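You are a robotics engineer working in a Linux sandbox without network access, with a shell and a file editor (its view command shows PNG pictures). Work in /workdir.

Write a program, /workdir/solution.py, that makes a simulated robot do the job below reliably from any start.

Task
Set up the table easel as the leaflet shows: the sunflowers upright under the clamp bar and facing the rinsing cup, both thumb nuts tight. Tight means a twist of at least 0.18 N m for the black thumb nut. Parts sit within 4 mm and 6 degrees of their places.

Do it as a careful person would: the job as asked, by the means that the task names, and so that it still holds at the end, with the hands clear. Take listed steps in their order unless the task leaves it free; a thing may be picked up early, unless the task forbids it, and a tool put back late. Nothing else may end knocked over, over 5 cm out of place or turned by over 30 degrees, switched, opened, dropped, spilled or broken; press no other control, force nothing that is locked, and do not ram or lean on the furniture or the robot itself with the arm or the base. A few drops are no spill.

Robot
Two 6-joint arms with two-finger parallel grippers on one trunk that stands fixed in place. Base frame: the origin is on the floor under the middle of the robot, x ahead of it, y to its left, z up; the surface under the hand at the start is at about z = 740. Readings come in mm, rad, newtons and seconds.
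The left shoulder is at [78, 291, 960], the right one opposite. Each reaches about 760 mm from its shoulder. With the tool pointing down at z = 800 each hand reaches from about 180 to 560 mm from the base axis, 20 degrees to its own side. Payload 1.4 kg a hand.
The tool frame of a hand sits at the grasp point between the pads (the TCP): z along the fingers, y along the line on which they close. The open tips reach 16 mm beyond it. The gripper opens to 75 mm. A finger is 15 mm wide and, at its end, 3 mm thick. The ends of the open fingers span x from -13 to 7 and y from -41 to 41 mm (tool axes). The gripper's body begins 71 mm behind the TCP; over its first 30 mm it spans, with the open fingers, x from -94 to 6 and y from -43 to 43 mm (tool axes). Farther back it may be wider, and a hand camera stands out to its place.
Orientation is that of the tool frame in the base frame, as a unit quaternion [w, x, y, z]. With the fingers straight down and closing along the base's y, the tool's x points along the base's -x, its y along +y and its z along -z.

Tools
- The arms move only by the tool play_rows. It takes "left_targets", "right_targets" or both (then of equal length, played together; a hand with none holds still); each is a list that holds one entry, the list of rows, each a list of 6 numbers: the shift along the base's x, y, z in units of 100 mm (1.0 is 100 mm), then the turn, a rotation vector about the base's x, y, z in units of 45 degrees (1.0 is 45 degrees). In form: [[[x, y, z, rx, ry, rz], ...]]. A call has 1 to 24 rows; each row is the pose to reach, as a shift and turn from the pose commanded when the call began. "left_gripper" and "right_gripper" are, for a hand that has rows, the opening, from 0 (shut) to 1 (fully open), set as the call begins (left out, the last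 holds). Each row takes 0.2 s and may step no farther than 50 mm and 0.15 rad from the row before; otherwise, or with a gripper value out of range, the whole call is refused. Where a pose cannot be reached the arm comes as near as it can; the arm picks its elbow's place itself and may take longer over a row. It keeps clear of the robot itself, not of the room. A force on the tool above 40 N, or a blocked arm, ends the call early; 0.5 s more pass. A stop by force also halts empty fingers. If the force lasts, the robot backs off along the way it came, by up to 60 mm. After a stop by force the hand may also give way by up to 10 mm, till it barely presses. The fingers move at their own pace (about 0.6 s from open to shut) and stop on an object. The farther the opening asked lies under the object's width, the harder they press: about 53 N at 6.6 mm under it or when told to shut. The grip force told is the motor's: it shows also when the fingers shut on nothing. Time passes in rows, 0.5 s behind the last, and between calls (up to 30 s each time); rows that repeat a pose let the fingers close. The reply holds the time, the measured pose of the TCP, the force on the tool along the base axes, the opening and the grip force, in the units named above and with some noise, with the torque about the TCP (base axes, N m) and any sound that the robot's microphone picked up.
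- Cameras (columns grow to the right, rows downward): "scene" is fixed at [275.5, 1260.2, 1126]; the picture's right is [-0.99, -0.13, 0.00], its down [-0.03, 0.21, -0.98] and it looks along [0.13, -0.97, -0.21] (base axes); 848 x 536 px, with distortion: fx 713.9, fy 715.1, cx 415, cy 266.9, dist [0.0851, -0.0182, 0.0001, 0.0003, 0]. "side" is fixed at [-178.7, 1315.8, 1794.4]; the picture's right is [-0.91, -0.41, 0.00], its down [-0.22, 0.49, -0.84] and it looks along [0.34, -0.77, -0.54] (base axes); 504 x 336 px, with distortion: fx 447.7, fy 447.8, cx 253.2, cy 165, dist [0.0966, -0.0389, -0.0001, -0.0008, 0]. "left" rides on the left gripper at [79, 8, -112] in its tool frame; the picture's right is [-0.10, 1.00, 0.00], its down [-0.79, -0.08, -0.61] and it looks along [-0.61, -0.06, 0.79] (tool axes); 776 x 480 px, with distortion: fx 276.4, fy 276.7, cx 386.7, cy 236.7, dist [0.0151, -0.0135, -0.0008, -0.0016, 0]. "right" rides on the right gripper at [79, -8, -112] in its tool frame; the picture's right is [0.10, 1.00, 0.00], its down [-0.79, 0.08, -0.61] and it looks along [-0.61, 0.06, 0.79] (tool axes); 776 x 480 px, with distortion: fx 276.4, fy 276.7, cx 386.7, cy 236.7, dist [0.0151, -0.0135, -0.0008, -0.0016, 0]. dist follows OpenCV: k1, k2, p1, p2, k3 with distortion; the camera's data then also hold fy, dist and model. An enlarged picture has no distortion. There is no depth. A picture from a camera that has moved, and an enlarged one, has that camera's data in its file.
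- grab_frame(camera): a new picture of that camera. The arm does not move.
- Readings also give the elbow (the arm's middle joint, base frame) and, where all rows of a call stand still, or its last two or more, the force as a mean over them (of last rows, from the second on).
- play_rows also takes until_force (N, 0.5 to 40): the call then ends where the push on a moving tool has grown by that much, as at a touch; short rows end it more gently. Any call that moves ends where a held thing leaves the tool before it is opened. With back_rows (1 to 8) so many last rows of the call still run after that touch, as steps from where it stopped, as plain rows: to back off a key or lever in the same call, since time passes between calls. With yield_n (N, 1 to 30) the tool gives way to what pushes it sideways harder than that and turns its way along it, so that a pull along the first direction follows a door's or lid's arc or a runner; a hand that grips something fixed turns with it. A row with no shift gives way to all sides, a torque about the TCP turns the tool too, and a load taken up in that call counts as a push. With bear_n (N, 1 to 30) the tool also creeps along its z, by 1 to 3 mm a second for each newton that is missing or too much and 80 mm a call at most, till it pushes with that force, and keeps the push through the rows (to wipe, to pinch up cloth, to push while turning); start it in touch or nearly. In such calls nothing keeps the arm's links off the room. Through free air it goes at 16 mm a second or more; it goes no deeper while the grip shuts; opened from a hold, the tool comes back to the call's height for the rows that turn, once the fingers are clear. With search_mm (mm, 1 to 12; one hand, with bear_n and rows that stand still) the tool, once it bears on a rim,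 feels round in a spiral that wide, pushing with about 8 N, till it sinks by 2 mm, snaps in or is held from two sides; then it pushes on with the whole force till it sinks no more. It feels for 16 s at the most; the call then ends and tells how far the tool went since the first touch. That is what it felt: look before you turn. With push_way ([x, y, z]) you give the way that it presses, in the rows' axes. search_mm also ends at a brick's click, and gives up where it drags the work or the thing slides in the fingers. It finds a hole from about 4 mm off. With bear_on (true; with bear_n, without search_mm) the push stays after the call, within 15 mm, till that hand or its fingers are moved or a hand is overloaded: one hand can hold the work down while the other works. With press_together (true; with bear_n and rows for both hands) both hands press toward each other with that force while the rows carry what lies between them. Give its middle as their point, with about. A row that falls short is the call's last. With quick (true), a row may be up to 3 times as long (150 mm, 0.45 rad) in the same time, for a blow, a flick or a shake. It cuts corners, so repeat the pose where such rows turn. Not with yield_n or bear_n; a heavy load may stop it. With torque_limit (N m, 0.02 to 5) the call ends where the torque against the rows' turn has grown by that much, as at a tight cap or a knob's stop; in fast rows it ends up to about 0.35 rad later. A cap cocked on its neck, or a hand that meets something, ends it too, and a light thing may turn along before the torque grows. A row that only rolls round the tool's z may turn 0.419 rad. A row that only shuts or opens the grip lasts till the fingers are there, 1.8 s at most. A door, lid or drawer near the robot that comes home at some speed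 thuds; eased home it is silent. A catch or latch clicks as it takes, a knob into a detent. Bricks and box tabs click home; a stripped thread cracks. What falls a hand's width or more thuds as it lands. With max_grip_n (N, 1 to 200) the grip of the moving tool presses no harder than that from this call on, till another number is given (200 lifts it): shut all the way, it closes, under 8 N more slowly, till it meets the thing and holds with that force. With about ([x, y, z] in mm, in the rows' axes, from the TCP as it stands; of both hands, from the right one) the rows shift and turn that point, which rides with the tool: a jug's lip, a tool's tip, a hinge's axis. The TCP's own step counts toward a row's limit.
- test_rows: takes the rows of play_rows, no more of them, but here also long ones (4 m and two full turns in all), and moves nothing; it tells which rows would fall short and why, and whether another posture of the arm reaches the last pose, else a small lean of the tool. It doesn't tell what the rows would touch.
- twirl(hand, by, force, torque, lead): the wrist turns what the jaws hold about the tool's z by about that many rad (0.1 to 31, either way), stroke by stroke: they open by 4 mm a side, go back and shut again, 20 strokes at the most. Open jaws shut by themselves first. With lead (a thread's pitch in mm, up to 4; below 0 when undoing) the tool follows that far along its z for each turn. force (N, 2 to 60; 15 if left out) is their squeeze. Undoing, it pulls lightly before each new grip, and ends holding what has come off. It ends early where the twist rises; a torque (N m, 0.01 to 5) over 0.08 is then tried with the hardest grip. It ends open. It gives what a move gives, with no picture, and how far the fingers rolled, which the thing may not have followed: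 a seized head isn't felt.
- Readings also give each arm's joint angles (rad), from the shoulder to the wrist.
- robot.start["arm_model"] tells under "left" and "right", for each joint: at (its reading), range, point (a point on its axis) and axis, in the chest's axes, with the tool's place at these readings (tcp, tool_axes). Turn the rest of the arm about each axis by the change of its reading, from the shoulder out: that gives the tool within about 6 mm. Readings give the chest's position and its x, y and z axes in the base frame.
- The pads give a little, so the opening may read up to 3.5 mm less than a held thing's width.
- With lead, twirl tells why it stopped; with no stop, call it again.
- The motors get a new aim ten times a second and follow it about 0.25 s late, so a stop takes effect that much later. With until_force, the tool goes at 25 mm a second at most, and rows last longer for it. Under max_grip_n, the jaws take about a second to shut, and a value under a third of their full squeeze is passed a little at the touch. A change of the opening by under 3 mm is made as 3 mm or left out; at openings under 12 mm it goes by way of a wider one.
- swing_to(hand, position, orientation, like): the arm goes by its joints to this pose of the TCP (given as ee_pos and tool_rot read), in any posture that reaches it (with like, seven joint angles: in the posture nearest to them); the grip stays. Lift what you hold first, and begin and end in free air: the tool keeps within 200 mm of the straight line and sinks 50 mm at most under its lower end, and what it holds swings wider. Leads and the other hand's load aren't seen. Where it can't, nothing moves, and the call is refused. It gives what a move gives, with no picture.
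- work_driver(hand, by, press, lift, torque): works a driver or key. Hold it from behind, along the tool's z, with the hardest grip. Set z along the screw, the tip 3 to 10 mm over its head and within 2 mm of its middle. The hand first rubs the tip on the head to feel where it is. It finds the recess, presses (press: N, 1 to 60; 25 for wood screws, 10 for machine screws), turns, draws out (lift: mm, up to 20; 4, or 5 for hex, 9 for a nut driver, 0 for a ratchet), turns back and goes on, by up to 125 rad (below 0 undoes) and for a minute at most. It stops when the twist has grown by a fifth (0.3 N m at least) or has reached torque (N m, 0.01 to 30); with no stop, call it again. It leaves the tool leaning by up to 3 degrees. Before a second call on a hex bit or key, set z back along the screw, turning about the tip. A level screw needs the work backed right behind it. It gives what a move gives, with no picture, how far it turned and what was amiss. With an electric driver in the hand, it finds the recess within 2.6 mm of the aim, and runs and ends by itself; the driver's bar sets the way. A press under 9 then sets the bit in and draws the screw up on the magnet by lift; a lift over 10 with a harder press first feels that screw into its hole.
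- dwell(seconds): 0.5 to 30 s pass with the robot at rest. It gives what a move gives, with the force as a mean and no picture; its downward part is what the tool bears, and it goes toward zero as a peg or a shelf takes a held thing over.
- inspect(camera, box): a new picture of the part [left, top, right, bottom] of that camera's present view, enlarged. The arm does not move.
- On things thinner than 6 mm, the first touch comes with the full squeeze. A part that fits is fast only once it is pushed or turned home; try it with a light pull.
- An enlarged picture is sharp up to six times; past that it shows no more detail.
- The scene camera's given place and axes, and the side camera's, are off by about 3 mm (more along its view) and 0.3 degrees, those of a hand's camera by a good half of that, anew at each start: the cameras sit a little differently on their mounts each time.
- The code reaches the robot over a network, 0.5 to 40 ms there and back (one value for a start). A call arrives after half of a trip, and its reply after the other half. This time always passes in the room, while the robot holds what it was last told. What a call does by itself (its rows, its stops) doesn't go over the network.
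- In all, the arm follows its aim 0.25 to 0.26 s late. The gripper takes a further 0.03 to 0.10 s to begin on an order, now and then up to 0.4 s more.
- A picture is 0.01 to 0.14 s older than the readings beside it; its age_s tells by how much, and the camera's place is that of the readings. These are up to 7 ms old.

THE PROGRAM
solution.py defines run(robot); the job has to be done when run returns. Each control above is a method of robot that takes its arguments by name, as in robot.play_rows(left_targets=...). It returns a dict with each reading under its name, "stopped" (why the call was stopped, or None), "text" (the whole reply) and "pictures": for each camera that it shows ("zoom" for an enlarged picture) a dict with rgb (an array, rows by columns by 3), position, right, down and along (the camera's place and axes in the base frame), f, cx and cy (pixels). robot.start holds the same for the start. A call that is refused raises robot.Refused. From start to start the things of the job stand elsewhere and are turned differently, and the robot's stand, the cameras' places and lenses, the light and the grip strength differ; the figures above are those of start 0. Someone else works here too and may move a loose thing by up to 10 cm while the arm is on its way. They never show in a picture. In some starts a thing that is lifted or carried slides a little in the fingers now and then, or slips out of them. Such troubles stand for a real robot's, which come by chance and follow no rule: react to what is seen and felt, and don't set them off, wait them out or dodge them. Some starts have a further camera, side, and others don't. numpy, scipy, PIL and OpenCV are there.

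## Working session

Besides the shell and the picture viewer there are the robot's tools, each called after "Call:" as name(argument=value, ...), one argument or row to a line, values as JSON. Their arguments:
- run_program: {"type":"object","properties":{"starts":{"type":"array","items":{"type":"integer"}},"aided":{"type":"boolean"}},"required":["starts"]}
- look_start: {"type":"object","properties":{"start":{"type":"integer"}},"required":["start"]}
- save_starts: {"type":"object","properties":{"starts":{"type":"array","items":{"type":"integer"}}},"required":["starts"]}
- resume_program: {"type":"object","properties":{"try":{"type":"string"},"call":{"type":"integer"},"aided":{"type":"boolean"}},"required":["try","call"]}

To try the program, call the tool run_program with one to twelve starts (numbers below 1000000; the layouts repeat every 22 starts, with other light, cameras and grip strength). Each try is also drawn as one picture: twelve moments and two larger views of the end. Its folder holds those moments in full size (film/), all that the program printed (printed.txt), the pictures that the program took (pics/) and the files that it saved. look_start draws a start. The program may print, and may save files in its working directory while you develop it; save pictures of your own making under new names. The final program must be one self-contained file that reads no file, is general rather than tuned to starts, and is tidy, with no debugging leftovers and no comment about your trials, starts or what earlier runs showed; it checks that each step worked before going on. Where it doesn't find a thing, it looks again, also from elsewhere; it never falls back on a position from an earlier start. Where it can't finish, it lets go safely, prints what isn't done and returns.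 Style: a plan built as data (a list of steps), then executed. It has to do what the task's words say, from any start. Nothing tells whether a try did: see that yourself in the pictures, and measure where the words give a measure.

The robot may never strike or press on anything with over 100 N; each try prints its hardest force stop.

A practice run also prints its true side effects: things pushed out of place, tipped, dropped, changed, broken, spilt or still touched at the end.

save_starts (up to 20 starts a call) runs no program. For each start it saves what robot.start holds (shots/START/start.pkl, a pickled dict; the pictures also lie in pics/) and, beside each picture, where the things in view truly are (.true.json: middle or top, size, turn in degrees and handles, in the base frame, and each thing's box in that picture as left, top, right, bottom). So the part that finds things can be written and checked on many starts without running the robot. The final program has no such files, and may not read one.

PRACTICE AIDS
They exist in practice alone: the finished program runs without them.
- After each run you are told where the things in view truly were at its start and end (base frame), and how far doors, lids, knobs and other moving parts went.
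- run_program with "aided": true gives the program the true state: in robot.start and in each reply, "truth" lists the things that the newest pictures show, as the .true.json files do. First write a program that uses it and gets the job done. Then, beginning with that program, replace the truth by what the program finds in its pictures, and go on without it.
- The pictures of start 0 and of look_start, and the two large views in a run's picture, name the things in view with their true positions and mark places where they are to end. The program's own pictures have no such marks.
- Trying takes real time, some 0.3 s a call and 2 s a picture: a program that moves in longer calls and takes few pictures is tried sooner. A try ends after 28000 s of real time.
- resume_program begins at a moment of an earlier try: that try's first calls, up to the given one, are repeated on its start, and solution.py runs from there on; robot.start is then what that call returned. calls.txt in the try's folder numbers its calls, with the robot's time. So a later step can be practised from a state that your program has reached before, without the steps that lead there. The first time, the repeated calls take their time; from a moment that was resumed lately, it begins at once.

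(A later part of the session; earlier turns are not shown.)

```bash
cd /workdir; cat src/j_hands.py
```

```text
# ---------------------------------------------------------------- handling the parts

GRIP, HAUL_PRESS = dict(cup=18.0, canvas=30.0, nut=30.0), 5.0
PARKED = {hand: inverse(hand, pose((205, 500 * s, 975), tool_axes(0.95 * s, 0.25))) for hand, s in SIDE.items()}


class Hands:
    def __init__(self, rig, eyes, planner):
        self.rig, self.eyes, self.planner, self.world = rig, eyes, planner, rig.world
        self.foot, self.grips = self.world.parts["foot"], {}

    def space(self, hand, opening=0.0):
        world = self.world
        load = [part for part in world.present() if world.carrier(part) == hand]
        return Space(world, hand, max(opening, world.opening[hand]),
                     load=[(part.shape, inv(world.tool(hand)) @ world.place(part)) for part in load])

    def check(self, hand, stopped):
        """Raise if the held part is gone or the move was cut short."""
        part = self.world.held(hand)
        if part and self.world.opening[hand] < self.grips[hand].width - 6:
            self.rig.grip(hand, self.grips[hand].width + 0.7 * GAPE)
            self.lose(part)
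            raise Setback(f"the {part.kind} slipped out of the fingers")
        if stopped:
            raise Setback(f"the {hand} arm stopped: {stopped}")

    def lose(self, part):
        """A part is not where it was thought to be: it has fallen along its way down, or lies somewhere else."""
        world, T = self.world, self.world.place(part)
        part.last, part.fitted = T[:3, 3], False
        if part is self.foot:
            world.put(part, None, flat_pose(*T[:2, 3], yaw_of(T)), doubt((5, 5, 0.05), (0.02, 0.02, 3)))
        elif isinstance(part.parent, str) and self.engaged(part, 25.0):
            world.attach(part, self.foot)
        elif part.parent is not None:
            part.parent = part.local = None
        part.sure = False

    def confirm(self, parts, cameras, points=None):
        missing = self.eyes.watch(parts, cameras, points)
        for part in missing:
            if part.parent is None:
                self.lose(part)
        if missing:
            raise Setback(f"the {missing[0].kind} is not where it was expected")

    def heed(self):
        """Raise if one of the other loose parts has not shown in its place in the last pictures."""
        for part in self.world.present():
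            if part.sure and part.misses > 1 and part.parent is None and part.kind in GRASPS:
                self.lose(part)
                raise Setback(f"the {part.kind} has been moved")

    # Through free air

    def travel(self, hand, q, opening=None, then=()):
        """Go to a posture; the other arm first gets out of its way, and of the postures that follow."""
        space = self.space(hand, opening or 0.0)
        way = space.route(self.world.q[hand], q) if space.gap_to_other(np.array([q, *then])).min() > 25 else None
        if way is None:
            self.park(OTHER[hand])
            way = self.space(hand, opening or 0.0).route(self.world.q[hand], q, 4000)
        self.go(hand, way, opening)

    def go(self, hand, way, opening=None):
        if way is None:
            raise Setback(f"the {hand} arm has no free way")
        for q in way[1:]:
            self.check(hand, self.rig.follow(hand, [q], 0.7 if self.world.held(hand) else 1.0, opening=opening))

    def park(self, hand):
        if not np.allclose(self.world.q[hand], PARKED[hand], atol=0.1):
            self.go(hand, self.space(hand).route(self.world.q[hand], PARKED[hand], 4000))

    def slide(self, hand, *targets, **options):
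        self.check(hand, self.rig.slide(hand, *targets, **options))

    # Taking and letting go

    def pads(self, hand):
        return self.world.tool(hand) @ pose(PAD)

    def grasp(self, part, hold):
        """Go to a part, looking at it on the way, and shut the fingers on it."""
        world, hand, before = self.world, hold.hand, self.world.place(part)

        def aim(distance):
            T = world.place(part)
            if np.linalg.norm(apply(T, part.shape.corners) - apply(before, part.shape.corners), axis=1).max() > 18:
                raise Setback(f"the {part.kind} has moved")
            return backoff(rocked(T, T @ hold.tool, hold.tilt)[0], distance)

        opening = min(hold.width + (GAPE + 40 * abs(hold.tilt) if part.parent is None else 0.7 * GAPE), 75.0)
        self.travel(hand, world.joints(hand, aim(55.0)), opening, then=[world.joints(hand, aim(0.0))])
        self.confirm([part], [hand, "scene"])
        self.heed()
        self.slide(hand, aim(20.0))
        self.confirm([part], [hand], around(apply(aim(0.0), PAD), 90))
        self.slide(hand, aim(10.0), aim(1.5), pace=0.3)
        self.rig.settle(hand, aim(0.0), apply(aim(0.0), PAD), 1.2, 1.2, 3)
        if hold.tilt:
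            T = world.place(part)
            self.rig.bear(hand, [between(aim(0.0), rocked(T, T @ hold.tool, hold.tilt)[1], s) for s in np.linspace(0.1, 1, 10)],
                          T[:3, 3], np.zeros(3), opening=0.0, max_grip_n=6.0)
            part.local = turned(T, T[:3, 0] * hold.tilt, T[:3, 3])
            world.loosen(part, doubt(3.0, 4.0))
        self.shut(part, hold)

    def squeeze(self, hand, width, force):
        """Shut the fingers; tells whether they came to rest on something of this width."""
        for _ in range(4):
            self.rig.grip(hand, 0.0, max_grip_n=force)
            excess = self.world.opening[hand] - width
            if excess < 0.7 and self.rig.reply[hand + "_grasp_force"] > 0.6 * min(force, 40.0):
                break
        return -5.0 < excess < 2.5

    def shut(self, part, hold, force=None):
        world, hand = self.world, hold.hand
        if not self.squeeze(hand, hold.width, force or GRIP.get(part.kind, 200.0)):
            self.rig.grip(hand, min(hold.width + GAPE, 75.0))
            self.withdraw(hand)
            raise Setback(f"the fingers did not get hold of the {part.kind}")
        self.grips[hand], part.fitted = hold, False
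        part.rest = part.local if part.parent is None else part.rest
        world.attach(part, hand)
        world.loosen(part, doubt((0.7, 2.0, 0.7), (1.5, 1.0, 1.5)), self.pads(hand))
        world.assume(part, hand, inv(hold.tool), self.pads(hand), doubt((30, 0.3, 30), (0.4, 30, 0.3)))

    def review(self, hand, cameras, size, points=None, others=()):
        """Look how the held part sits; it may have slid between the pads by about `size` mm or degrees."""
        part = self.world.held(hand)
        self.world.loosen(part, doubt((size, 0.05, size), (0.1, size, 0.1)), self.pads(hand))
        self.confirm([part, *others], cameras, points)

    def pick(self, part, hold):
        self.grasp(part, hold)
        up = self.world.place(part)[:3, 2] if hold.tilt else EZ
        T = self.world.tool(hold.hand)
        self.slide(hold.hand, shifted(T, 18 * up), shifted(T, 18 * up + (LIFT - 18) * EZ), pace=0.3)
        self.review(hold.hand, [hold.hand, "scene"], 2.0)

    def open(self, hand, width):
        """Ease the push and open the fingers a little wider than the thing between them."""
        T = self.world.tool(hand)
        self.rig.bear(hand, [T], T[:3, 3], np.zeros(3))
        self.rig.grip(hand, min(width + 0.7 * GAPE, 75.0))

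    def release(self, hand, parent):
        """Let go of the held part and draw back."""
        world, part = self.world, self.world.held(hand)
        self.open(hand, self.grips[hand].width)
        world.attach(part, parent)
        world.loosen(part, doubt(1.0, 1.0))
        self.withdraw(hand)
        return part

    def withdraw(self, hand):
        T = self.world.tool(hand)
        ways = [backoff(T, 55.0), shifted(T, -55 * T[:3, 2]), shifted(T, 55 * EZ), backoff(T, 28.0), shifted(T, -28 * T[:3, 2])]
        q = self.world.joints(hand, np.array([[between(T, B, s) for s in (0.15, 0.3, 0.6, 1.0)] for B in ways]))
        gaps = self.space(hand).clearance(q.reshape(-1, 6)).reshape(len(ways), -1)
        scores = np.minimum(gaps.min(1), 4.0) + 0.1 * np.minimum(gaps[:, -1], 20.0) + 100 * np.minimum(slack(q).min(1), 0.0)
        self.slide(hand, ways[np.argmax(scores - 0.1 * np.arange(len(ways)))], pace=0.35)

    def orient(self, hand, scores):
        """Give the held part the one of its equivalent frames that scores best where it is going."""
        part, hold = self.world.held(hand), self.grips[hand]
        if scores[hold.index].max() == NONE:
            raise Setback(f"the {part.kind} cannot be taken to its place as it is held")
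        tool = GRASPS[part.kind].poses[hold.index, scores[hold.index].argmax()]
        self.world.relabel(part, hold.tool @ inv(tool))
        self.grips[hand] = hold._replace(tool=tool)

    def put_down(self, hand, spot):
        """Set the held part on the table."""
        world, part = self.world, self.world.held(hand)
        self.orient(hand, self.planner.holds(hand, part, spot, self.planner.scene(), among=only(part, self.grips[hand])))
        self.travel(hand, world.joints(hand, shifted(spot, LIFT * EZ) @ inv(part.local)), then=[world.joints(hand, spot @ inv(part.local))])
        self.review(hand, [hand, "scene"], 3.0)
        self.heed()
        self.slide(hand, shifted(spot, 7 * EZ) @ inv(part.local), pace=0.4)
        self.rig.settle(hand, shifted(spot, 5 * EZ) @ inv(part.local), spot[:3, 3], 1.5, 0.8, 2)
        self.touch_down(hand, spot)
        self.let_stand(hand, spot)

    def touch_down(self, hand, spot):
        part = self.world.held(hand)
        for _ in range(10):
            height = self.world.place(part)[2, 3] - spot[2, 3]
            self.check(hand, self.rig.bear(hand, [shifted(spot, (height - k) * EZ) @ inv(part.local) for k in (1.5, 3.0)],
                                           spot[:3, 3], -1.0 * EZ * (height < 2)))
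            now = self.world.place(part)[2, 3] - spot[2, 3]
            if now < -4 or now < 1.5 and height - now < 1.0:
                break
        if now > 5:
            self.slide(hand, shifted(self.world.tool(hand), LIFT / 2 * EZ), pace=0.3)
            raise Setback(f"something lies under the {part.kind}")

    def let_stand(self, hand, spot):
        """Let go of a part that stands on the table as `spot` does, and look where it is."""
        world, part = self.world, self.release(hand, None)
        T, middle = world.place(part), pose(apply(world.place(part), part.shape.middle))
        level = turned(spot, rotvec(T[:3, :3] @ spot[:3, :3].T) * EZ, spot[:3, 3])
        level[:2, 3] += (middle[:3, 3] - apply(level, part.shape.middle))[:2]
        world.put(part, None, level, np.zeros(6))
        world.loosen(part, doubt((3, 3, 0.05), (0.02, 0.02, 2)), middle)
        self.confirm([part], [hand, "scene"])

    def convey(self, move):
        """Carry out a Haul or a Carry."""
        if isinstance(move, Haul):
            return self.haul(move)
        self.pick(move.part, move.hold)
        if move.spot is not None:
            self.put_down(move.hold.hand, move.spot)

    def haul(self, haul):
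        """Press a fingertip on a part and drag it over the table."""
        world, part, hand, before = self.world, haul.part, haul.hand, self.world.place(haul.part)
        self.travel(hand, world.joints(hand, shifted(haul.tools[0], LIFT * EZ)), 0.0, then=world.joints(hand, haul.tools))
        self.confirm([part], [hand, "scene"])
        tip = min(apply(haul.tools[0], FINGERTIPS), key=lambda corner: corner[2])
        shift = apply(world.place(part) @ inv(before), tip) - tip
        if np.linalg.norm(shift) > 18:
            raise Setback(f"the {part.kind} has moved")
        tools = shifted(haul.tools, shift)
        self.slide(hand, shifted(tools[0], 4 * EZ), pace=0.3)
        self.rig.settle(hand, shifted(tools[0], 3 * EZ), tip + shift, 2.0, 2.0, 2)
        stopped = (self.rig.bear(hand, tools[[0]], tip, -1.5 * EZ) or self.rig.bear(hand, tools[[0, 0]], tip, -HAUL_PRESS * EZ)
                   or self.rig.bear(hand, tools, tip, HAUL_PRESS * (0.3 * unit(tools[-1, :3, 3] - tools[0, :3, 3]) - EZ)))
        self.rig.bear(hand, [world.tool(hand)], tip, np.zeros(3))
        world.put(part, None, haul.end, doubt(20.0, 10.0))
        self.lose(part)
        self.slide(hand, shifted(world.tool(hand), LIFT * EZ), pace=0.35, opening=GAPE)
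        self.check(hand, stopped)

    def move_foot(self, hold, way):
        world, hand = self.world, hold.hand
        self.travel(hand, world.joints(hand, backoff(way[0] @ hold.tool, 55.0)), then=world.joints(hand, way @ hold.tool))
        self.grasp(self.foot, hold)
        lifted = way[1, 2, 3] > TABLE + 1
        targets = [shifted(T, (2.0 if k < len(way) - 2 or not lifted else 8.0) * EZ) @ inv(self.foot.local) for k, T in enumerate(way[1:])]
        self.slide(hand, *targets, pace=0.35)
        if lifted:
            self.review(hand, [hand, "scene"], 3.0)
        self.touch_down(hand, way[-1])
        self.let_stand(hand, way[-1])

    # Fitting a part

    def seat(self, part, height=0.0):
        """The pose that a part should have at a height above its place, going by what it rests on."""
        world, seat, site = self.world, SEATS[part.name], self.world.place(self.foot)
        T = site @ shifted(seat.pose, height * EZ)
        if seat.bases == ("foot",):
            return T
        moves = [world.place(world.parts[name]) @ inv(site @ SEATS[name].pose) for name in seat.bases]
        if len(moves) == 1:
            return moves[0] @ T
        a, b = (apply(move @ T, x * EX) for move, x in zip(moves, (-POST_X, POST_X)))
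        return pose((a + b) / 2, rot(EZ * np.cross(T[:3, 0], unit(b - a))[2]) @ T[:3, :3])

    def height(self, part):
        return (inv(self.seat(part)) @ self.world.place(part))[2, 3]

    def misfit(self, part, height=None):
        """How far (mm) and how askew (degrees) a part is from the line to its place, or from one height on it."""
        D = inv(self.seat(part, self.height(part) if height is None else height)) @ self.world.place(part)
        turn = math.acos(min(D[2, 2], 1.0)) if part.kind in ("nut", "cup") else np.linalg.norm(rotvec(D[:3, :3]))
        return np.linalg.norm(D[:3, 3]), turn / DEG

    def engaged(self, part, above=0.0):
        """Whether a part is in line with its place and below the first opening on its way, or so far above it."""
        if part is self.foot:
            return False
        shift, turn = self.misfit(part)
        return shift < 9 and turn < 12 and -8 < self.height(part) < SEATS[part.name].mouths[0][0] + above

    def caught(self, part):
        """Whether a part is so far down its way that it would stay in it when let go of."""
        if not self.engaged(part):
            return False
        mouth = min(mouth for mouth, play in SEATS[part.name].mouths if play)
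        return self.height(part) < mouth - (0.7 if part.kind == "nut" else min(mouth / 3, 8.0))

    def aim(self, part, height, sideways=(0, 0), yaw=0.0):
        return self.seat(part, height) @ pose((*sideways, 0), rot(EZ * yaw)) @ inv(part.local)

    def focus(self, part, height):
        """Points around the spot where a part meets what it goes on."""
        half = np.clip(part.shape.hi[0] + 25, 50, 110)
        return apply(self.seat(part, height), [(x, y, z) for x in (-half, half) for y in (-40, 40) for z in (-55, 60)])

    def bases(self, part):
        return [self.world.parts[name] for name in SEATS[part.name].bases]

    def disturb(self, size):
        """Allow that the easel has been pushed about by so many millimetres."""
        self.world.loosen(self.foot, doubt((size, size, 0.05), (0.05 * size, 0.05 * size, size / 2)))
        self.world.sway(0.15 * min(size, 2.0))

    def examine(self, hand, part, size):
        """Look from all sides how the held part stands to its place; either may have moved by about `size`."""
        self.disturb(size)
        self.review(hand, self.eyes.fixed[:1] + [OTHER[hand], hand] + self.eyes.fixed[1:], size,
                    self.focus(part, self.height(part)), [self.foot])

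    def prospects(self, hand):
        """Scores [grasp, symmetry] for taking the held part to its place as it is held."""
        part = self.world.held(hand)
        return self.planner.seat_scores(hand, part, self.world.place(self.foot), self.planner.scene(), only(part, self.grips[hand]))

    def bring(self, hand):
        """Carry the held part over its place, with the other hand's camera set to watch."""
        world, part = self.world, self.world.held(hand)
        self.orient(hand, self.prospects(hand))
        top, turns = SEATS[part.name].mouths[0][0], (0.0, 0.5, 1.0) if part.kind == "nut" else (0.0,)
        down = world.joints(hand, np.array([self.aim(part, top + HOVER), self.aim(part, top / 2)]
                                           + [self.aim(part, 0.0, yaw=-turn * FIRST_STROKE * NOTCH) for turn in turns]))
        if slack(down).min() < 0:
            raise Setback(f"the {part.kind} cannot be taken to its place as it is held")
        higher = [q for q in world.joints(hand, np.array([self.aim(part, top + h) for h in (32, 24)])) if slack(q) > 0.02]
        self.travel(hand, (higher + [down[0]])[0], then=down)
        self.station(OTHER[hand], part, down)
        self.examine(hand, part, 3.0)

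    def station(self, hand, part, keep_clear):
        points = self.focus(part, SEATS[part.name].mouths[0][0] - 10)
        for q in self.eyes.best_viewpoints(hand, points, part, self.bases(part), keep_clear):
            way = self.space(hand).route(self.world.q[hand], q)
            if way:
                return self.go(hand, way)

    def align(self, hand, part, mouth, play):
        """Stop just above an opening and set the part over it."""
        if self.height(part) > mouth + 7:
            self.slide(hand, self.aim(part, mouth + 7), pace=0.3)
        self.examine(hand, part, 0.7)
        self.rig.settle(hand, self.aim(part, mouth + 3.5), self.seat(part, mouth + 3.5)[:3, 3], play * 1.3, 0.5, 4)
        self.check(hand, None)

    def sink(self, hand, part, end, step):
        """Lower the part to a height, working it round where it catches; tells whether it got there."""
        stalls, lowest = 0, self.height(part)
        for _ in range(20 + int(lowest - end) // 3):
            height = self.height(part)
            if height < end + 0.7 or stalls and end == 0 and lowest < 2.5:
                return True
            if stalls == 7:
                break
            goal = lowest - (2.5 if stalls else np.clip(lowest - end, 2.5, step))
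            if stalls:
                angles, radius = np.arange(8) * math.pi / 4 * (-1) ** stalls, min(1.2 + 0.6 * stalls, 3.2)
                poses = [self.aim(part, goal, (radius * math.cos(a), radius * math.sin(a)), 0.4 * radius * DEG * math.sin(1.5 * a))
                         for a in angles]
            else:
                poses = [self.aim(part, h) for h in np.linspace(height, goal, 3)[1:-1]]
            self.check(hand, self.rig.bear(hand, poses + [self.aim(part, goal)], self.seat(part, height)[:3, 3], -min(stalls, 4) * EZ))
            stalls = stalls + 1 if lowest - self.height(part) < max(0.3 * (lowest - goal), 1.2 * bool(stalls)) else 0
            lowest = min(lowest, self.height(part))
            if stalls in (2, 4, 6):
                self.examine(hand, part, 1.5)
                lowest = self.height(part)
        return False

    def insert(self, hand):
        part = self.world.held(hand)
        for mouth, play in SEATS[part.name].mouths:
            if self.height(part) > mouth - 4:
                if play:
                    self.align(hand, part, mouth, play)
                if not (self.sink(hand, part, mouth + 3, 10.0) and self.sink(hand, part, max(mouth - 5, 0), 2.5)):
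                    raise Setback(f"the {part.kind} does not go in")
        if not self.sink(hand, part, 0, 10.0):
            raise Setback(f"the {part.kind} does not go all the way down")
        self.check(hand, self.rig.bear(hand, [self.aim(part, self.height(part) - 2)] * 2, self.seat(part)[:3, 3], -4.0 * EZ))

    def lift_out(self, hand):
        part = self.world.held(hand)
        top = SEATS[part.name].mouths[0][0] + HOVER
        self.slide(hand, *[self.aim(part, h) for h in np.linspace(self.height(part), top, 4)[1:]], pace=0.25)

    def suppose(self, part, height):
        """Take a part to be on its way down at about this height, with the play that it has there."""
        self.world.put(part, self.foot, inv(self.world.place(self.foot)) @ self.seat(part, height), np.zeros(6))
        play = doubt((3.0, 0.6, 2.0), (2.0, 0.5, 0.5)) if part.kind == "canvas" else doubt((0.6, 0.6, 2.0), 0.9)
        self.world.loosen(part, play, self.seat(part, height + min(part.shape.middle[2], 20.0)))

    def inspect(self, part, cameras):
        """Look whether a part that has been let go of sits in its place."""
        self.suppose(part, 0.0)
        self.disturb(1.5)
        if self.eyes.watch([self.foot, part], cameras, self.focus(part, 0.0)):
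            part.sure = False
            raise Setback(f"the {part.kind} does not show in its place")
        shift, turn = self.misfit(part, min(self.height(part), 0.0))
        part.fitted = shift < 3.0 and turn < 4.0
        if not part.fitted:
            raise Setback(f"the {part.kind} sits {shift:.0f} mm and {turn:.0f} degrees off its place")

    def trace(self, part):
        """Look along a part's way down for where it has come to rest."""
        top = SEATS[part.name].mouths[0][0]
        self.disturb(3.0)
        self.confirm([self.foot], self.eyes.fixed + list(SIDE), np.vstack([self.focus(part, 0.0), self.focus(part, top)]))
        heights, backing = np.linspace(0, top, int(top / 7) + 2), []
        for height in heights:
            self.suppose(part, height)
            backing.append(sum(self.eyes.backing(part)) * (1.0 if height else 1.05))
        self.suppose(part, heights[np.argmax(backing)])
        part.sure = self.eyes.accept(part)
```

```bash
cd /workdir; cat src/k_nuts.py src/g_grasps.py src/f_rig.py
```

```text
# ---------------------------------------------------------------- turning the nuts

THREAD, LEAD = 6.2, 1.0
TWIST, DRAG = 0.3, 0.15
Effort = namedtuple("Effort", "grip press")
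SPIN, DRAW = Effort(20.0, 2.0), Effort(200.0, 7.0)


class Wrench:
    """Turns a nut about its stud, stroke by stroke."""

    def __init__(self, hands):
        self.hands, self.rig, self.world, self.planner = hands, hands.rig, hands.world, hands.planner

    @staticmethod
    def arc(seat, tool, start, end):
        """The poses of a tool that goes clockwise round a nut's seat from one angle to another."""
        return np.array([seat @ pose(R=rot(-EZ * a)) @ tool for a in np.linspace(start, end, int(abs(end - start) / 0.135) + 2)])

    def turn(self, hand, seat, tool, start, end, press, **options):
        """Turn the gripped nut while pressing on it; tells why the arm stopped, if it did."""
        return self.rig.bear(hand, self.arc(seat, tool, start, end)[1:], seat[:3, 3], -press * EZ, **options)

    def start(self, hand):
        """Work the held nut onto the tip of its stud, give it a first turn and let go."""
        hands, part = self.hands, self.world.held(hand)
        (mouth, play), = SEATS[part.name].mouths
        if not hands.caught(part):
            hands.align(hand, part, mouth, play)
        for _ in range(4):
            if not hands.caught(part):
                hands.sink(hand, part, THREAD + 0.7, 2.5)
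                hands.examine(hand, part, 1.0)
        if hands.caught(part):
            seat = hands.seat(part, hands.height(part) - 0.5)
            hands.check(hand, self.turn(hand, seat, inv(part.local), 0.0, FIRST_STROKE * NOTCH, SPIN.press))
            hands.examine(hand, part, 1.0)
        if not hands.caught(part):
            raise Setback("the nut does not go on its stud")
        hands.release(hand, hands.foot)
        hands.suppose(part, THREAD - LEAD * FIRST_STROKE * NOTCH / (2 * math.pi))

    def tighten(self, part):
        """Spin a nut down its thread, draw it tight and look that it sits on the bar."""
        hands, height = self.hands, np.clip(self.hands.height(part), 0.0, THREAD)
        hold, stroke = self.planner.stroke(part, height / 2)
        hand, twists, stiff = hold.hand, [DRAG] * 3, False
        self.approach(part, hold, height, stroke)
        for _ in range(int((height + 3.0) / LEAD * 2 * math.pi / stroke)):
            near = stiff or height < 0.45 + LEAD * stroke / (2 * math.pi)
            seat = self.take(part, hold, max(height, 0.0), (DRAW if near else SPIN).grip)
            if near:
                tight = self.draw(hand, seat, hold.tool, stroke, twists)
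            else:
                tight, stiff = False, self.turn(hand, seat, hold.tool, 0.0, stroke, SPIN.press, torque_limit=TWIST)
            hands.open(hand, hold.width)
            angle = np.clip(wrap(-yaw_of(inv(seat) @ self.world.tool(hand) @ inv(hold.tool)) - stroke / 2) + stroke / 2, 0.0, stroke)
            height -= LEAD * angle / (2 * math.pi)
            if tight:
                hands.withdraw(hand)
                return hands.inspect(part, [hand, OTHER[hand]] + hands.eyes.fixed)
            hands.slide(hand, *self.arc(seat, hold.tool, angle, 0.0)[1:], pace=1.0)
            hands.suppose(part, max(height, 0.0))
            hands.disturb(2.0 if near or stiff else 0.6)
            hands.confirm([hands.foot], [hand] + ["scene", OTHER[hand]] * bool(near or stiff), hands.focus(part, 0.0))
        raise Setback("the nut does not get tight")

    def approach(self, part, hold, height, stroke):
        hands, world, hand = self.hands, self.world, hold.hand
        arc = world.joints(hand, self.arc(hands.seat(part, height), hold.tool, 0.0, stroke))
        hands.travel(hand, world.joints(hand, backoff(hands.seat(part, height) @ hold.tool, 55.0)), hold.width + 0.7 * GAPE, arc)
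        hands.disturb(2.0)
        hands.confirm([hands.foot], [hand, "scene"], hands.focus(part, 0.0))
        hands.slide(hand, backoff(hands.seat(part, height) @ hold.tool, 15.0), pace=0.4)
        hands.confirm([hands.foot], [hand], hands.focus(part, 0.0))
        hands.slide(hand, hands.seat(part, height) @ hold.tool, pace=0.3)

    def take(self, part, hold, height, force):
        """Shut the fingers on a nut that is on its stud; returns the nut's seat at that height."""
        seat = self.hands.seat(part, height)
        self.rig.settle(hold.hand, seat @ hold.tool, seat[:3, 3], 1.4, 1.5, 2)
        if not self.hands.squeeze(hold.hand, hold.width, force):
            self.rig.grip(hold.hand, hold.width + GAPE)
            part.sure = False
            raise Setback("the fingers did not get hold of the nut")
        return seat

    def draw(self, hand, seat, tool, stroke, twists):
        """Turn in small steps; tells whether the twist, less the arm's own drag, came up to TWIST."""
        angle, recent = 0.0, [0.0, 0.0]
        while angle < stroke and min(recent[-2:]) < TWIST:
            step = min((2.0 if recent[-1] > 0.1 else 6.0) * DEG, stroke - angle + 1e-6)
            self.hands.check(hand, self.turn(hand, seat, tool, angle, angle + step, DRAW.press))
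            reply, lever = self.rig.reply, self.world.tool(hand)[:3, 3] - seat[:3, 3]
            twist = reply[hand + "_ft_torque"][2] + np.cross(lever / 1000, reply[hand + "_contact_force"])[2]
            recent.append(twist - np.median(twists))
            twists += [twist] * int(recent[-1] < 0.1)
            angle += step
        return min(recent[-2:]) >= TWIST
# ---------------------------------------------------------------- grasps and seats

PAD = np.array([-1.0, 0.0, 8.0])
Grasps = namedtuple("Grasps", "poses widths worth")
Seat = namedtuple("Seat", "pose mouths bases")


def turns_of(count):
    return np.array([pose(R=rot(EZ * 2 * math.pi * k / count)) for k in range(count)])


SYMMETRY = {kind: turns_of(dict(post=2, head=2, cup=24, nut=24).get(kind, 1)) for kind in SHAPES}
# The turns in which each kind rests on the table: as it is laid out, and then after a fall.
UPRIGHT, BACKWARD, FORWARD = 0 * EX, -math.pi / 2 * EX, math.pi / 2 * EX
EDGEWAYS = (math.pi / 2 + math.atan(4 / (POST_TOP - SHOULDER))) * EY
RESTS = dict(foot=[UPRIGHT], post=[BACKWARD, EDGEWAYS], ledge=[UPRIGHT, BACKWARD, FORWARD], clamp=[UPRIGHT, BACKWARD, FORWARD],
             head=[UPRIGHT, BACKWARD], nut=[UPRIGHT], cup=[UPRIGHT, BACKWARD], block=[UPRIGHT], canvas=[UPRIGHT])


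def levelled(kind, T):
    """A part's pose, turned into the nearest way in which it rests on the table."""
    ups = np.vstack([SYMMETRY[kind][:, :3, :3] @ rot(turn)[2] for turn in RESTS[kind]]) @ T[:3, :3].T
    return turned(T, np.cross(ups[ups[:, 2].argmax()], EZ), T[:3, 3])


def grasp_pose(point, closing, down, lean):
    along = rot(closing * lean) @ down
    return pose(point, np.column_stack([np.cross(closing, along), closing, along])) @ pose(-PAD)


def build_grasps(kind):
    """Tool poses in a part's frame, as an array [grasp, symmetry], with their widths and how good they are."""
    found = []

    def add(point, closing, down, leans, width, worth, lift=True, sides=(1, -1)):
        for lean in np.array(leans) * DEG:
            rise = -down * 8.0 * (abs(math.cos(lean)) + abs(math.sin(lean))) * lift
            for side in sides:
                found.append((grasp_pose(point + rise, side * closing, down, side * lean), width, worth - 0.3 * lean ** 2))

    leans = (-52, -46, -38, -28, -15, 0, 15, 28, 38, 46, 52)
    if kind == "post":
        for z in (45, 80, 105, 135, 170, 205):
            add(np.array([0, 4.5, z]), EX, EY, (-30, -20, -10, 0, 10, 20, 35, 48), 26 if z < SHOULDER else 18, -abs(z - 90) / 200)
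        for z in (80, 105, 135, 170):
            add(np.array([5.5, 0, z]), -EY, EX, (-30, -15, 0, 15, 30, 45), 14, -1.0 - abs(z - 90) / 200)
    elif kind == "nut":
        add(3.0 * EZ, EY, -EZ, leans, 28, 0.0, sides=(1,))
    elif kind == "cup":
        add(24.0 * EZ, EY, -EZ, leans, 48, 0.0, sides=(1,))
        add(32.0 * EZ, EY, -EZ, (-61, -58, -55, 46, 52, 58, 64), 48, -0.2, sides=(1,))
    elif kind == "canvas":
        for x in (-30, -15, 0, 15, 30):
            add(np.array([x, 0, 118.0]), EY, -EZ, (-52, -46, -38, -28, -20, -10, 0, 10, 20, 28, 38, 46, 52), 15, -abs(x) / 200, lift=False)
        for x, z, some in ((83, 118, (15, 28, 40, 52, 62, 72, 82, 92)), (83, 85, (62, 72, 82, 92))):
            for s in (1, -1):
                add(np.array([s * x, 0.0, z]), EY, -EZ, s * np.array(some), 15, -0.2, lift=False)
    else:
        middle, width, floor, spots, arm = dict(foot=(0, 44, 21, (0, 30, 60, 95), 90), ledge=(-11, 50, 4, (0, 30, 86, 96), 250),
                                                clamp=(-12, 52, 3, (0, 25, 50, 70), 200), head=(0, 24, 2.5, (0, 30, 72), 200))[kind]
        for x in sorted({sign * spot for spot in spots for sign in (1, -1)}):
            add(np.array([x, middle, floor]), EY, -EZ, leans, width, -abs(x) / arm, sides=(1,) if kind == "head" else (1, -1))
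        for x in (-30, 0, 30) if kind != "foot" else ():
            for s in (1,) if kind == "head" else (1, -1):
                height = SHAPES[kind].hi[2]
                add(np.array([x, middle - s * (width / 2 - 19), height / 2]), EZ, s * EY, (-35, 0, 35), height, -1.0 - abs(x) / arm)
    poses, widths, worth = (np.array(column) for column in zip(*found))
    return Grasps(SYMMETRY[kind] @ poses[:, None], widths, worth)


GRASPS = {kind: build_grasps(kind) for kind in ("foot", "post", "ledge", "canvas", "clamp", "head", "nut", "cup")}


def build_seats():
    """Where each part belongs in the foot's frame, what it rests on, and the openings on its way down.

    An opening is given by the part's height above its place as it gets there, and by the play (mm) that it has.
    """
    base, posts = BEAM_TOP - MORTISE, ("post1", "post2")
    canvas, top, tip = base + SHOULDER + 26 - LEDGE_GROOVE, base + POST_TOP, base + STUD_TOP
    rows = dict(post1=((-POST_X, 0, base), [(BEAM_TOP, 0.5)], ("foot",)),
                post2=((POST_X, 0, base), [(BEAM_TOP, 0.5)], ("foot",)),
                ledge=((0, 0, base + SHOULDER), [(tip, 2.5), (top, 0.5)], posts),
                canvas=((0, GROOVE_Y, canvas), [(canvas + LEDGE_GROOVE, 0.7)], ("ledge",)),
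                clamp=((0, 0, canvas + 130 - CLAMP_GROOVE), [(tip, 2.5), (top, 0.5), (canvas + 130, None)], posts),
                head=((0, 0, top), [(tip, 0.6)], posts),
                nut1=((-POST_X, 0, top + 14), [(tip, 0.5)], posts[:1]),
                nut2=((POST_X, 0, top + 14), [(tip, 0.5)], posts[1:]),
                cup=((0, RECESS_Y, PLATE_TOP - RECESS), [(PLATE_TOP, 0.7)], ("foot",)))
    return {name: Seat(pose(place), [(z - place[2], play) for z, play in mouths], bases)
            for name, (place, mouths, bases) in rows.items()}


SEATS = build_seats()
# ---------------------------------------------------------------- moving and looking

ROW_SHIFT, ROW_TURN, ROWS = 49.0, 0.147, 24
FRICTION = np.array([0.2, 0.75, 0.65, 0.55, 0.5, 0.4]) * DEG
FLEX, ASTRAY = 0.08, 9.0 * DEG
STIFFNESS = np.array([70.0, 70.0, 60.0, 18.0, 22.0, 14.0]) * 1000


class Setback(Exception):
    """Something did not work out."""


class Drive:
    """Keeps, for one arm, the commanded pose and how far each joint trails its command."""

    def __init__(self, hand, q):
        self.hand, self.aim = hand, forward(hand, q)
        self.way, self.wanted = np.zeros(6), q
        self.lead = np.column_stack([np.zeros(6), FRICTION])
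        self.spread = np.array([np.diag([0.5 * DEG, 0.2 * DEG]) ** 2] * 6)

    def command(self, path, way):
        """The commanded poses that drag the joints along a path, and the ways in which they last move."""
        if slack(path).min() < min(slack(path[0]), 0.0) - 0.02:
            raise Setback(f"the {self.hand} arm cannot reach so far")
        commands, last = [], path[0].copy()
        way = way.copy()
        for q in path[1:]:
            moving = np.abs(q - last) > 0.02 * DEG
            way[moving], last[moving] = np.sign(q - last)[moving], q[moving]
            commands.append(q + self.lead[:, 0] + way * self.lead[:, 1])
        return forward(self.hand, np.clip(commands, Q_LOW + 0.002, Q_HIGH - 0.002)), way

    def learn(self, before, q):
        trail, travel = inverse(self.hand, self.aim) - q, min(np.linalg.norm(q - before), 1.0)
        for k in np.flatnonzero(self.way):
            self.spread[k] += np.diag([0.3 * DEG, 0.1 * DEG]) ** 2 * (travel + 0.03)
            h = np.array([1.0, self.way[k]])
            gain = self.spread[k] @ h / (h @ self.spread[k] @ h + (0.18 * DEG) ** 2)
            self.lead[k] += gain * (trail[k] - h @ self.lead[k])
            self.spread[k] -= np.outer(gain, h @ self.spread[k])
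        self.lead[:, 1] = np.clip(self.lead[:, 1], 0.5 * FRICTION, 2.0 * FRICTION)

    def reset(self, q):
        """After a stop the command is only known to lie near the arm."""
        self.aim, self.way = forward(self.hand, q), np.zeros(6)
        self.lead[:, 0] = 0.0
        self.spread[:, 0, 0] += (0.7 * DEG) ** 2


class Rig:
    def __init__(self, robot, world):
        self.robot, self.world, self.reply = robot, world, robot.start
        self.drives = {hand: Drive(hand, world.q[hand]) for hand in SIDE}

    def read(self, reply):
        self.reply = reply
        for hand in SIDE:
            q = joints_of(hand, reply[hand + "_joint angles"])
            points, axes, T = chain(hand, q)
            J = np.cross(axes, T[:3, 3] - points).T
            self.world.moved(hand, q + J.T @ np.linalg.solve(J @ J.T + 4000 * np.eye(3), reply[hand + "_ee_pos"] - T[:3, 3]))
            self.world.opening[hand] = reply[hand + "_width"]
        return reply.get("stopped")

    def play(self, hand, poses, opening=None, **options):
        """Send commanded poses as rows; tells why the robot stopped early, if it did."""
        drive, steps = self.drives[hand], []
        for A, B in zip([drive.aim, *poses], poses):
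            d, r = gap(A, B)
            n = int(max(np.linalg.norm(d) / ROW_SHIFT, np.linalg.norm(r) / ROW_TURN)) + 1
            steps += [between(A, B, k / n) for k in range(1, n + 1)]
        self.world.flexed(hand, np.zeros(6))
        if opening is not None:
            options[hand + "_gripper"] = float(np.clip(opening / 75.0, 0.0, 1.0))
        for first in range(0, len(steps), ROWS):
            rows = [np.r_[d / 100, r / (45 * DEG)].tolist() for d, r in (gap(drive.aim, T) for T in steps[first:first + ROWS])]
            try:
                stopped = self.read(self.robot.play_rows(**{hand + "_targets": [rows]}, **options))
            except self.robot.Refused as refusal:
                raise Setback(f"a move was refused: {refusal}") from None
            drive.aim = steps[first:first + ROWS][-1]
            if not stopped and np.abs(inverse(hand, drive.aim) - self.world.q[hand]).max() > ASTRAY:
                stopped = "it fell short of its aim"
            if stopped:
                drive.reset(self.world.q[hand])
                return stopped
        return None

    def follow(self, hand, postures, pace=1.0, **options):
        """Move through the postures, at a share of the top speed and gently at both ends."""
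        drive, before = self.drives[hand], self.world.q[hand]
        corners = [before, *postures]
        fine = np.vstack([before] + [np.linspace(a, b, int(np.abs(b - a).max() / 0.02) + 2)[1:]
                                     for a, b in zip(corners, corners[1:])])
        T = forward(hand, fine)
        turns = np.arccos(np.clip(((T[1:, :3, :3] * T[:-1, :3, :3]).sum((1, 2)) - 1) / 2, -1, 1))
        shifts = np.linalg.norm(np.diff(T[:, :3, 3], axis=0), axis=1)
        length = np.r_[0.0, np.cumsum(np.maximum(shifts / 42.0, turns / 0.125) + 1e-9)] / pace
        count = int(length[-1] + 1.9) if length[-1] > 0.3 else 1
        speeds = np.minimum(np.minimum(np.arange(count) + 1.0, count - np.arange(count) - 0.4) / 2, 1.0)
        times = np.r_[0.0, np.cumsum(speeds)] / speeds.sum() * length[-1]
        path = np.column_stack([np.interp(times, length, column) for column in fine.T])
        poses, drive.way = drive.command(path, drive.way)
        stopped = self.play(hand, poses, **options)
        if not stopped:
            drive.learn(before, self.world.q[hand])
        return stopped

    def slide(self, hand, *targets, pace=0.6, **options):
        """Move the tool on straight lines through true poses."""
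        poses = []
        for A, B in zip([self.world.tool(hand), *targets], targets):
            d, r = gap(A, B)
            n = int(max(np.linalg.norm(d) / 12.0, np.linalg.norm(r) / 0.06)) + 1
            poses += [between(A, B, k / n) for k in range(1, n + 1)]
        return self.follow(hand, self.world.joints(hand, np.array(poses)), pace, **options)

    def settle(self, hand, T, point, shift=0.4, turn=0.4, tries=5):
        """Bring the tool to a pose so that a point fixed to it is within `shift` mm sideways; tells how far off it is."""
        for attempt in range(tries + 1):
            now = self.world.tool(hand)
            miss = apply(now @ inv(T), point) - point
            off = max(np.linalg.norm(miss * (1, 1, 0.4)), np.linalg.norm(gap(now, T)[1]) / DEG * shift / turn)
            if off < shift or attempt == tries or self.slide(hand, T, pace=0.3):
                return off

    def bear(self, hand, poses, point, force, **options):
        """Move through true poses in touch with something, pushing at a point with a force besides."""
        drive, q = self.drives[hand], self.world.q[hand]
        points, axes, _ = chain(hand, q)
        strain = np.cross(axes, point - points) @ force / STIFFNESS
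        path = np.vstack([q, self.world.joints(hand, np.array(poses)) + strain])
        commands, drive.way = drive.command(path, drive.way)
        stopped = self.play(hand, commands, **options)
        self.world.flexed(hand, FLEX * (self.world.q[hand] - path[-1]))
        return stopped

    def grip(self, hand, opening, rows=1, **options):
        return self.play(hand, [self.drives[hand].aim] * rows, opening, **options)

    def picture(self, camera, box=None):
        if box is None:
            picture = self.robot.grab_frame(camera=camera)["pictures"][camera]
        else:
            picture = self.robot.inspect(camera=camera, box=box)["pictures"]["zoom"]
        return View(picture)
```

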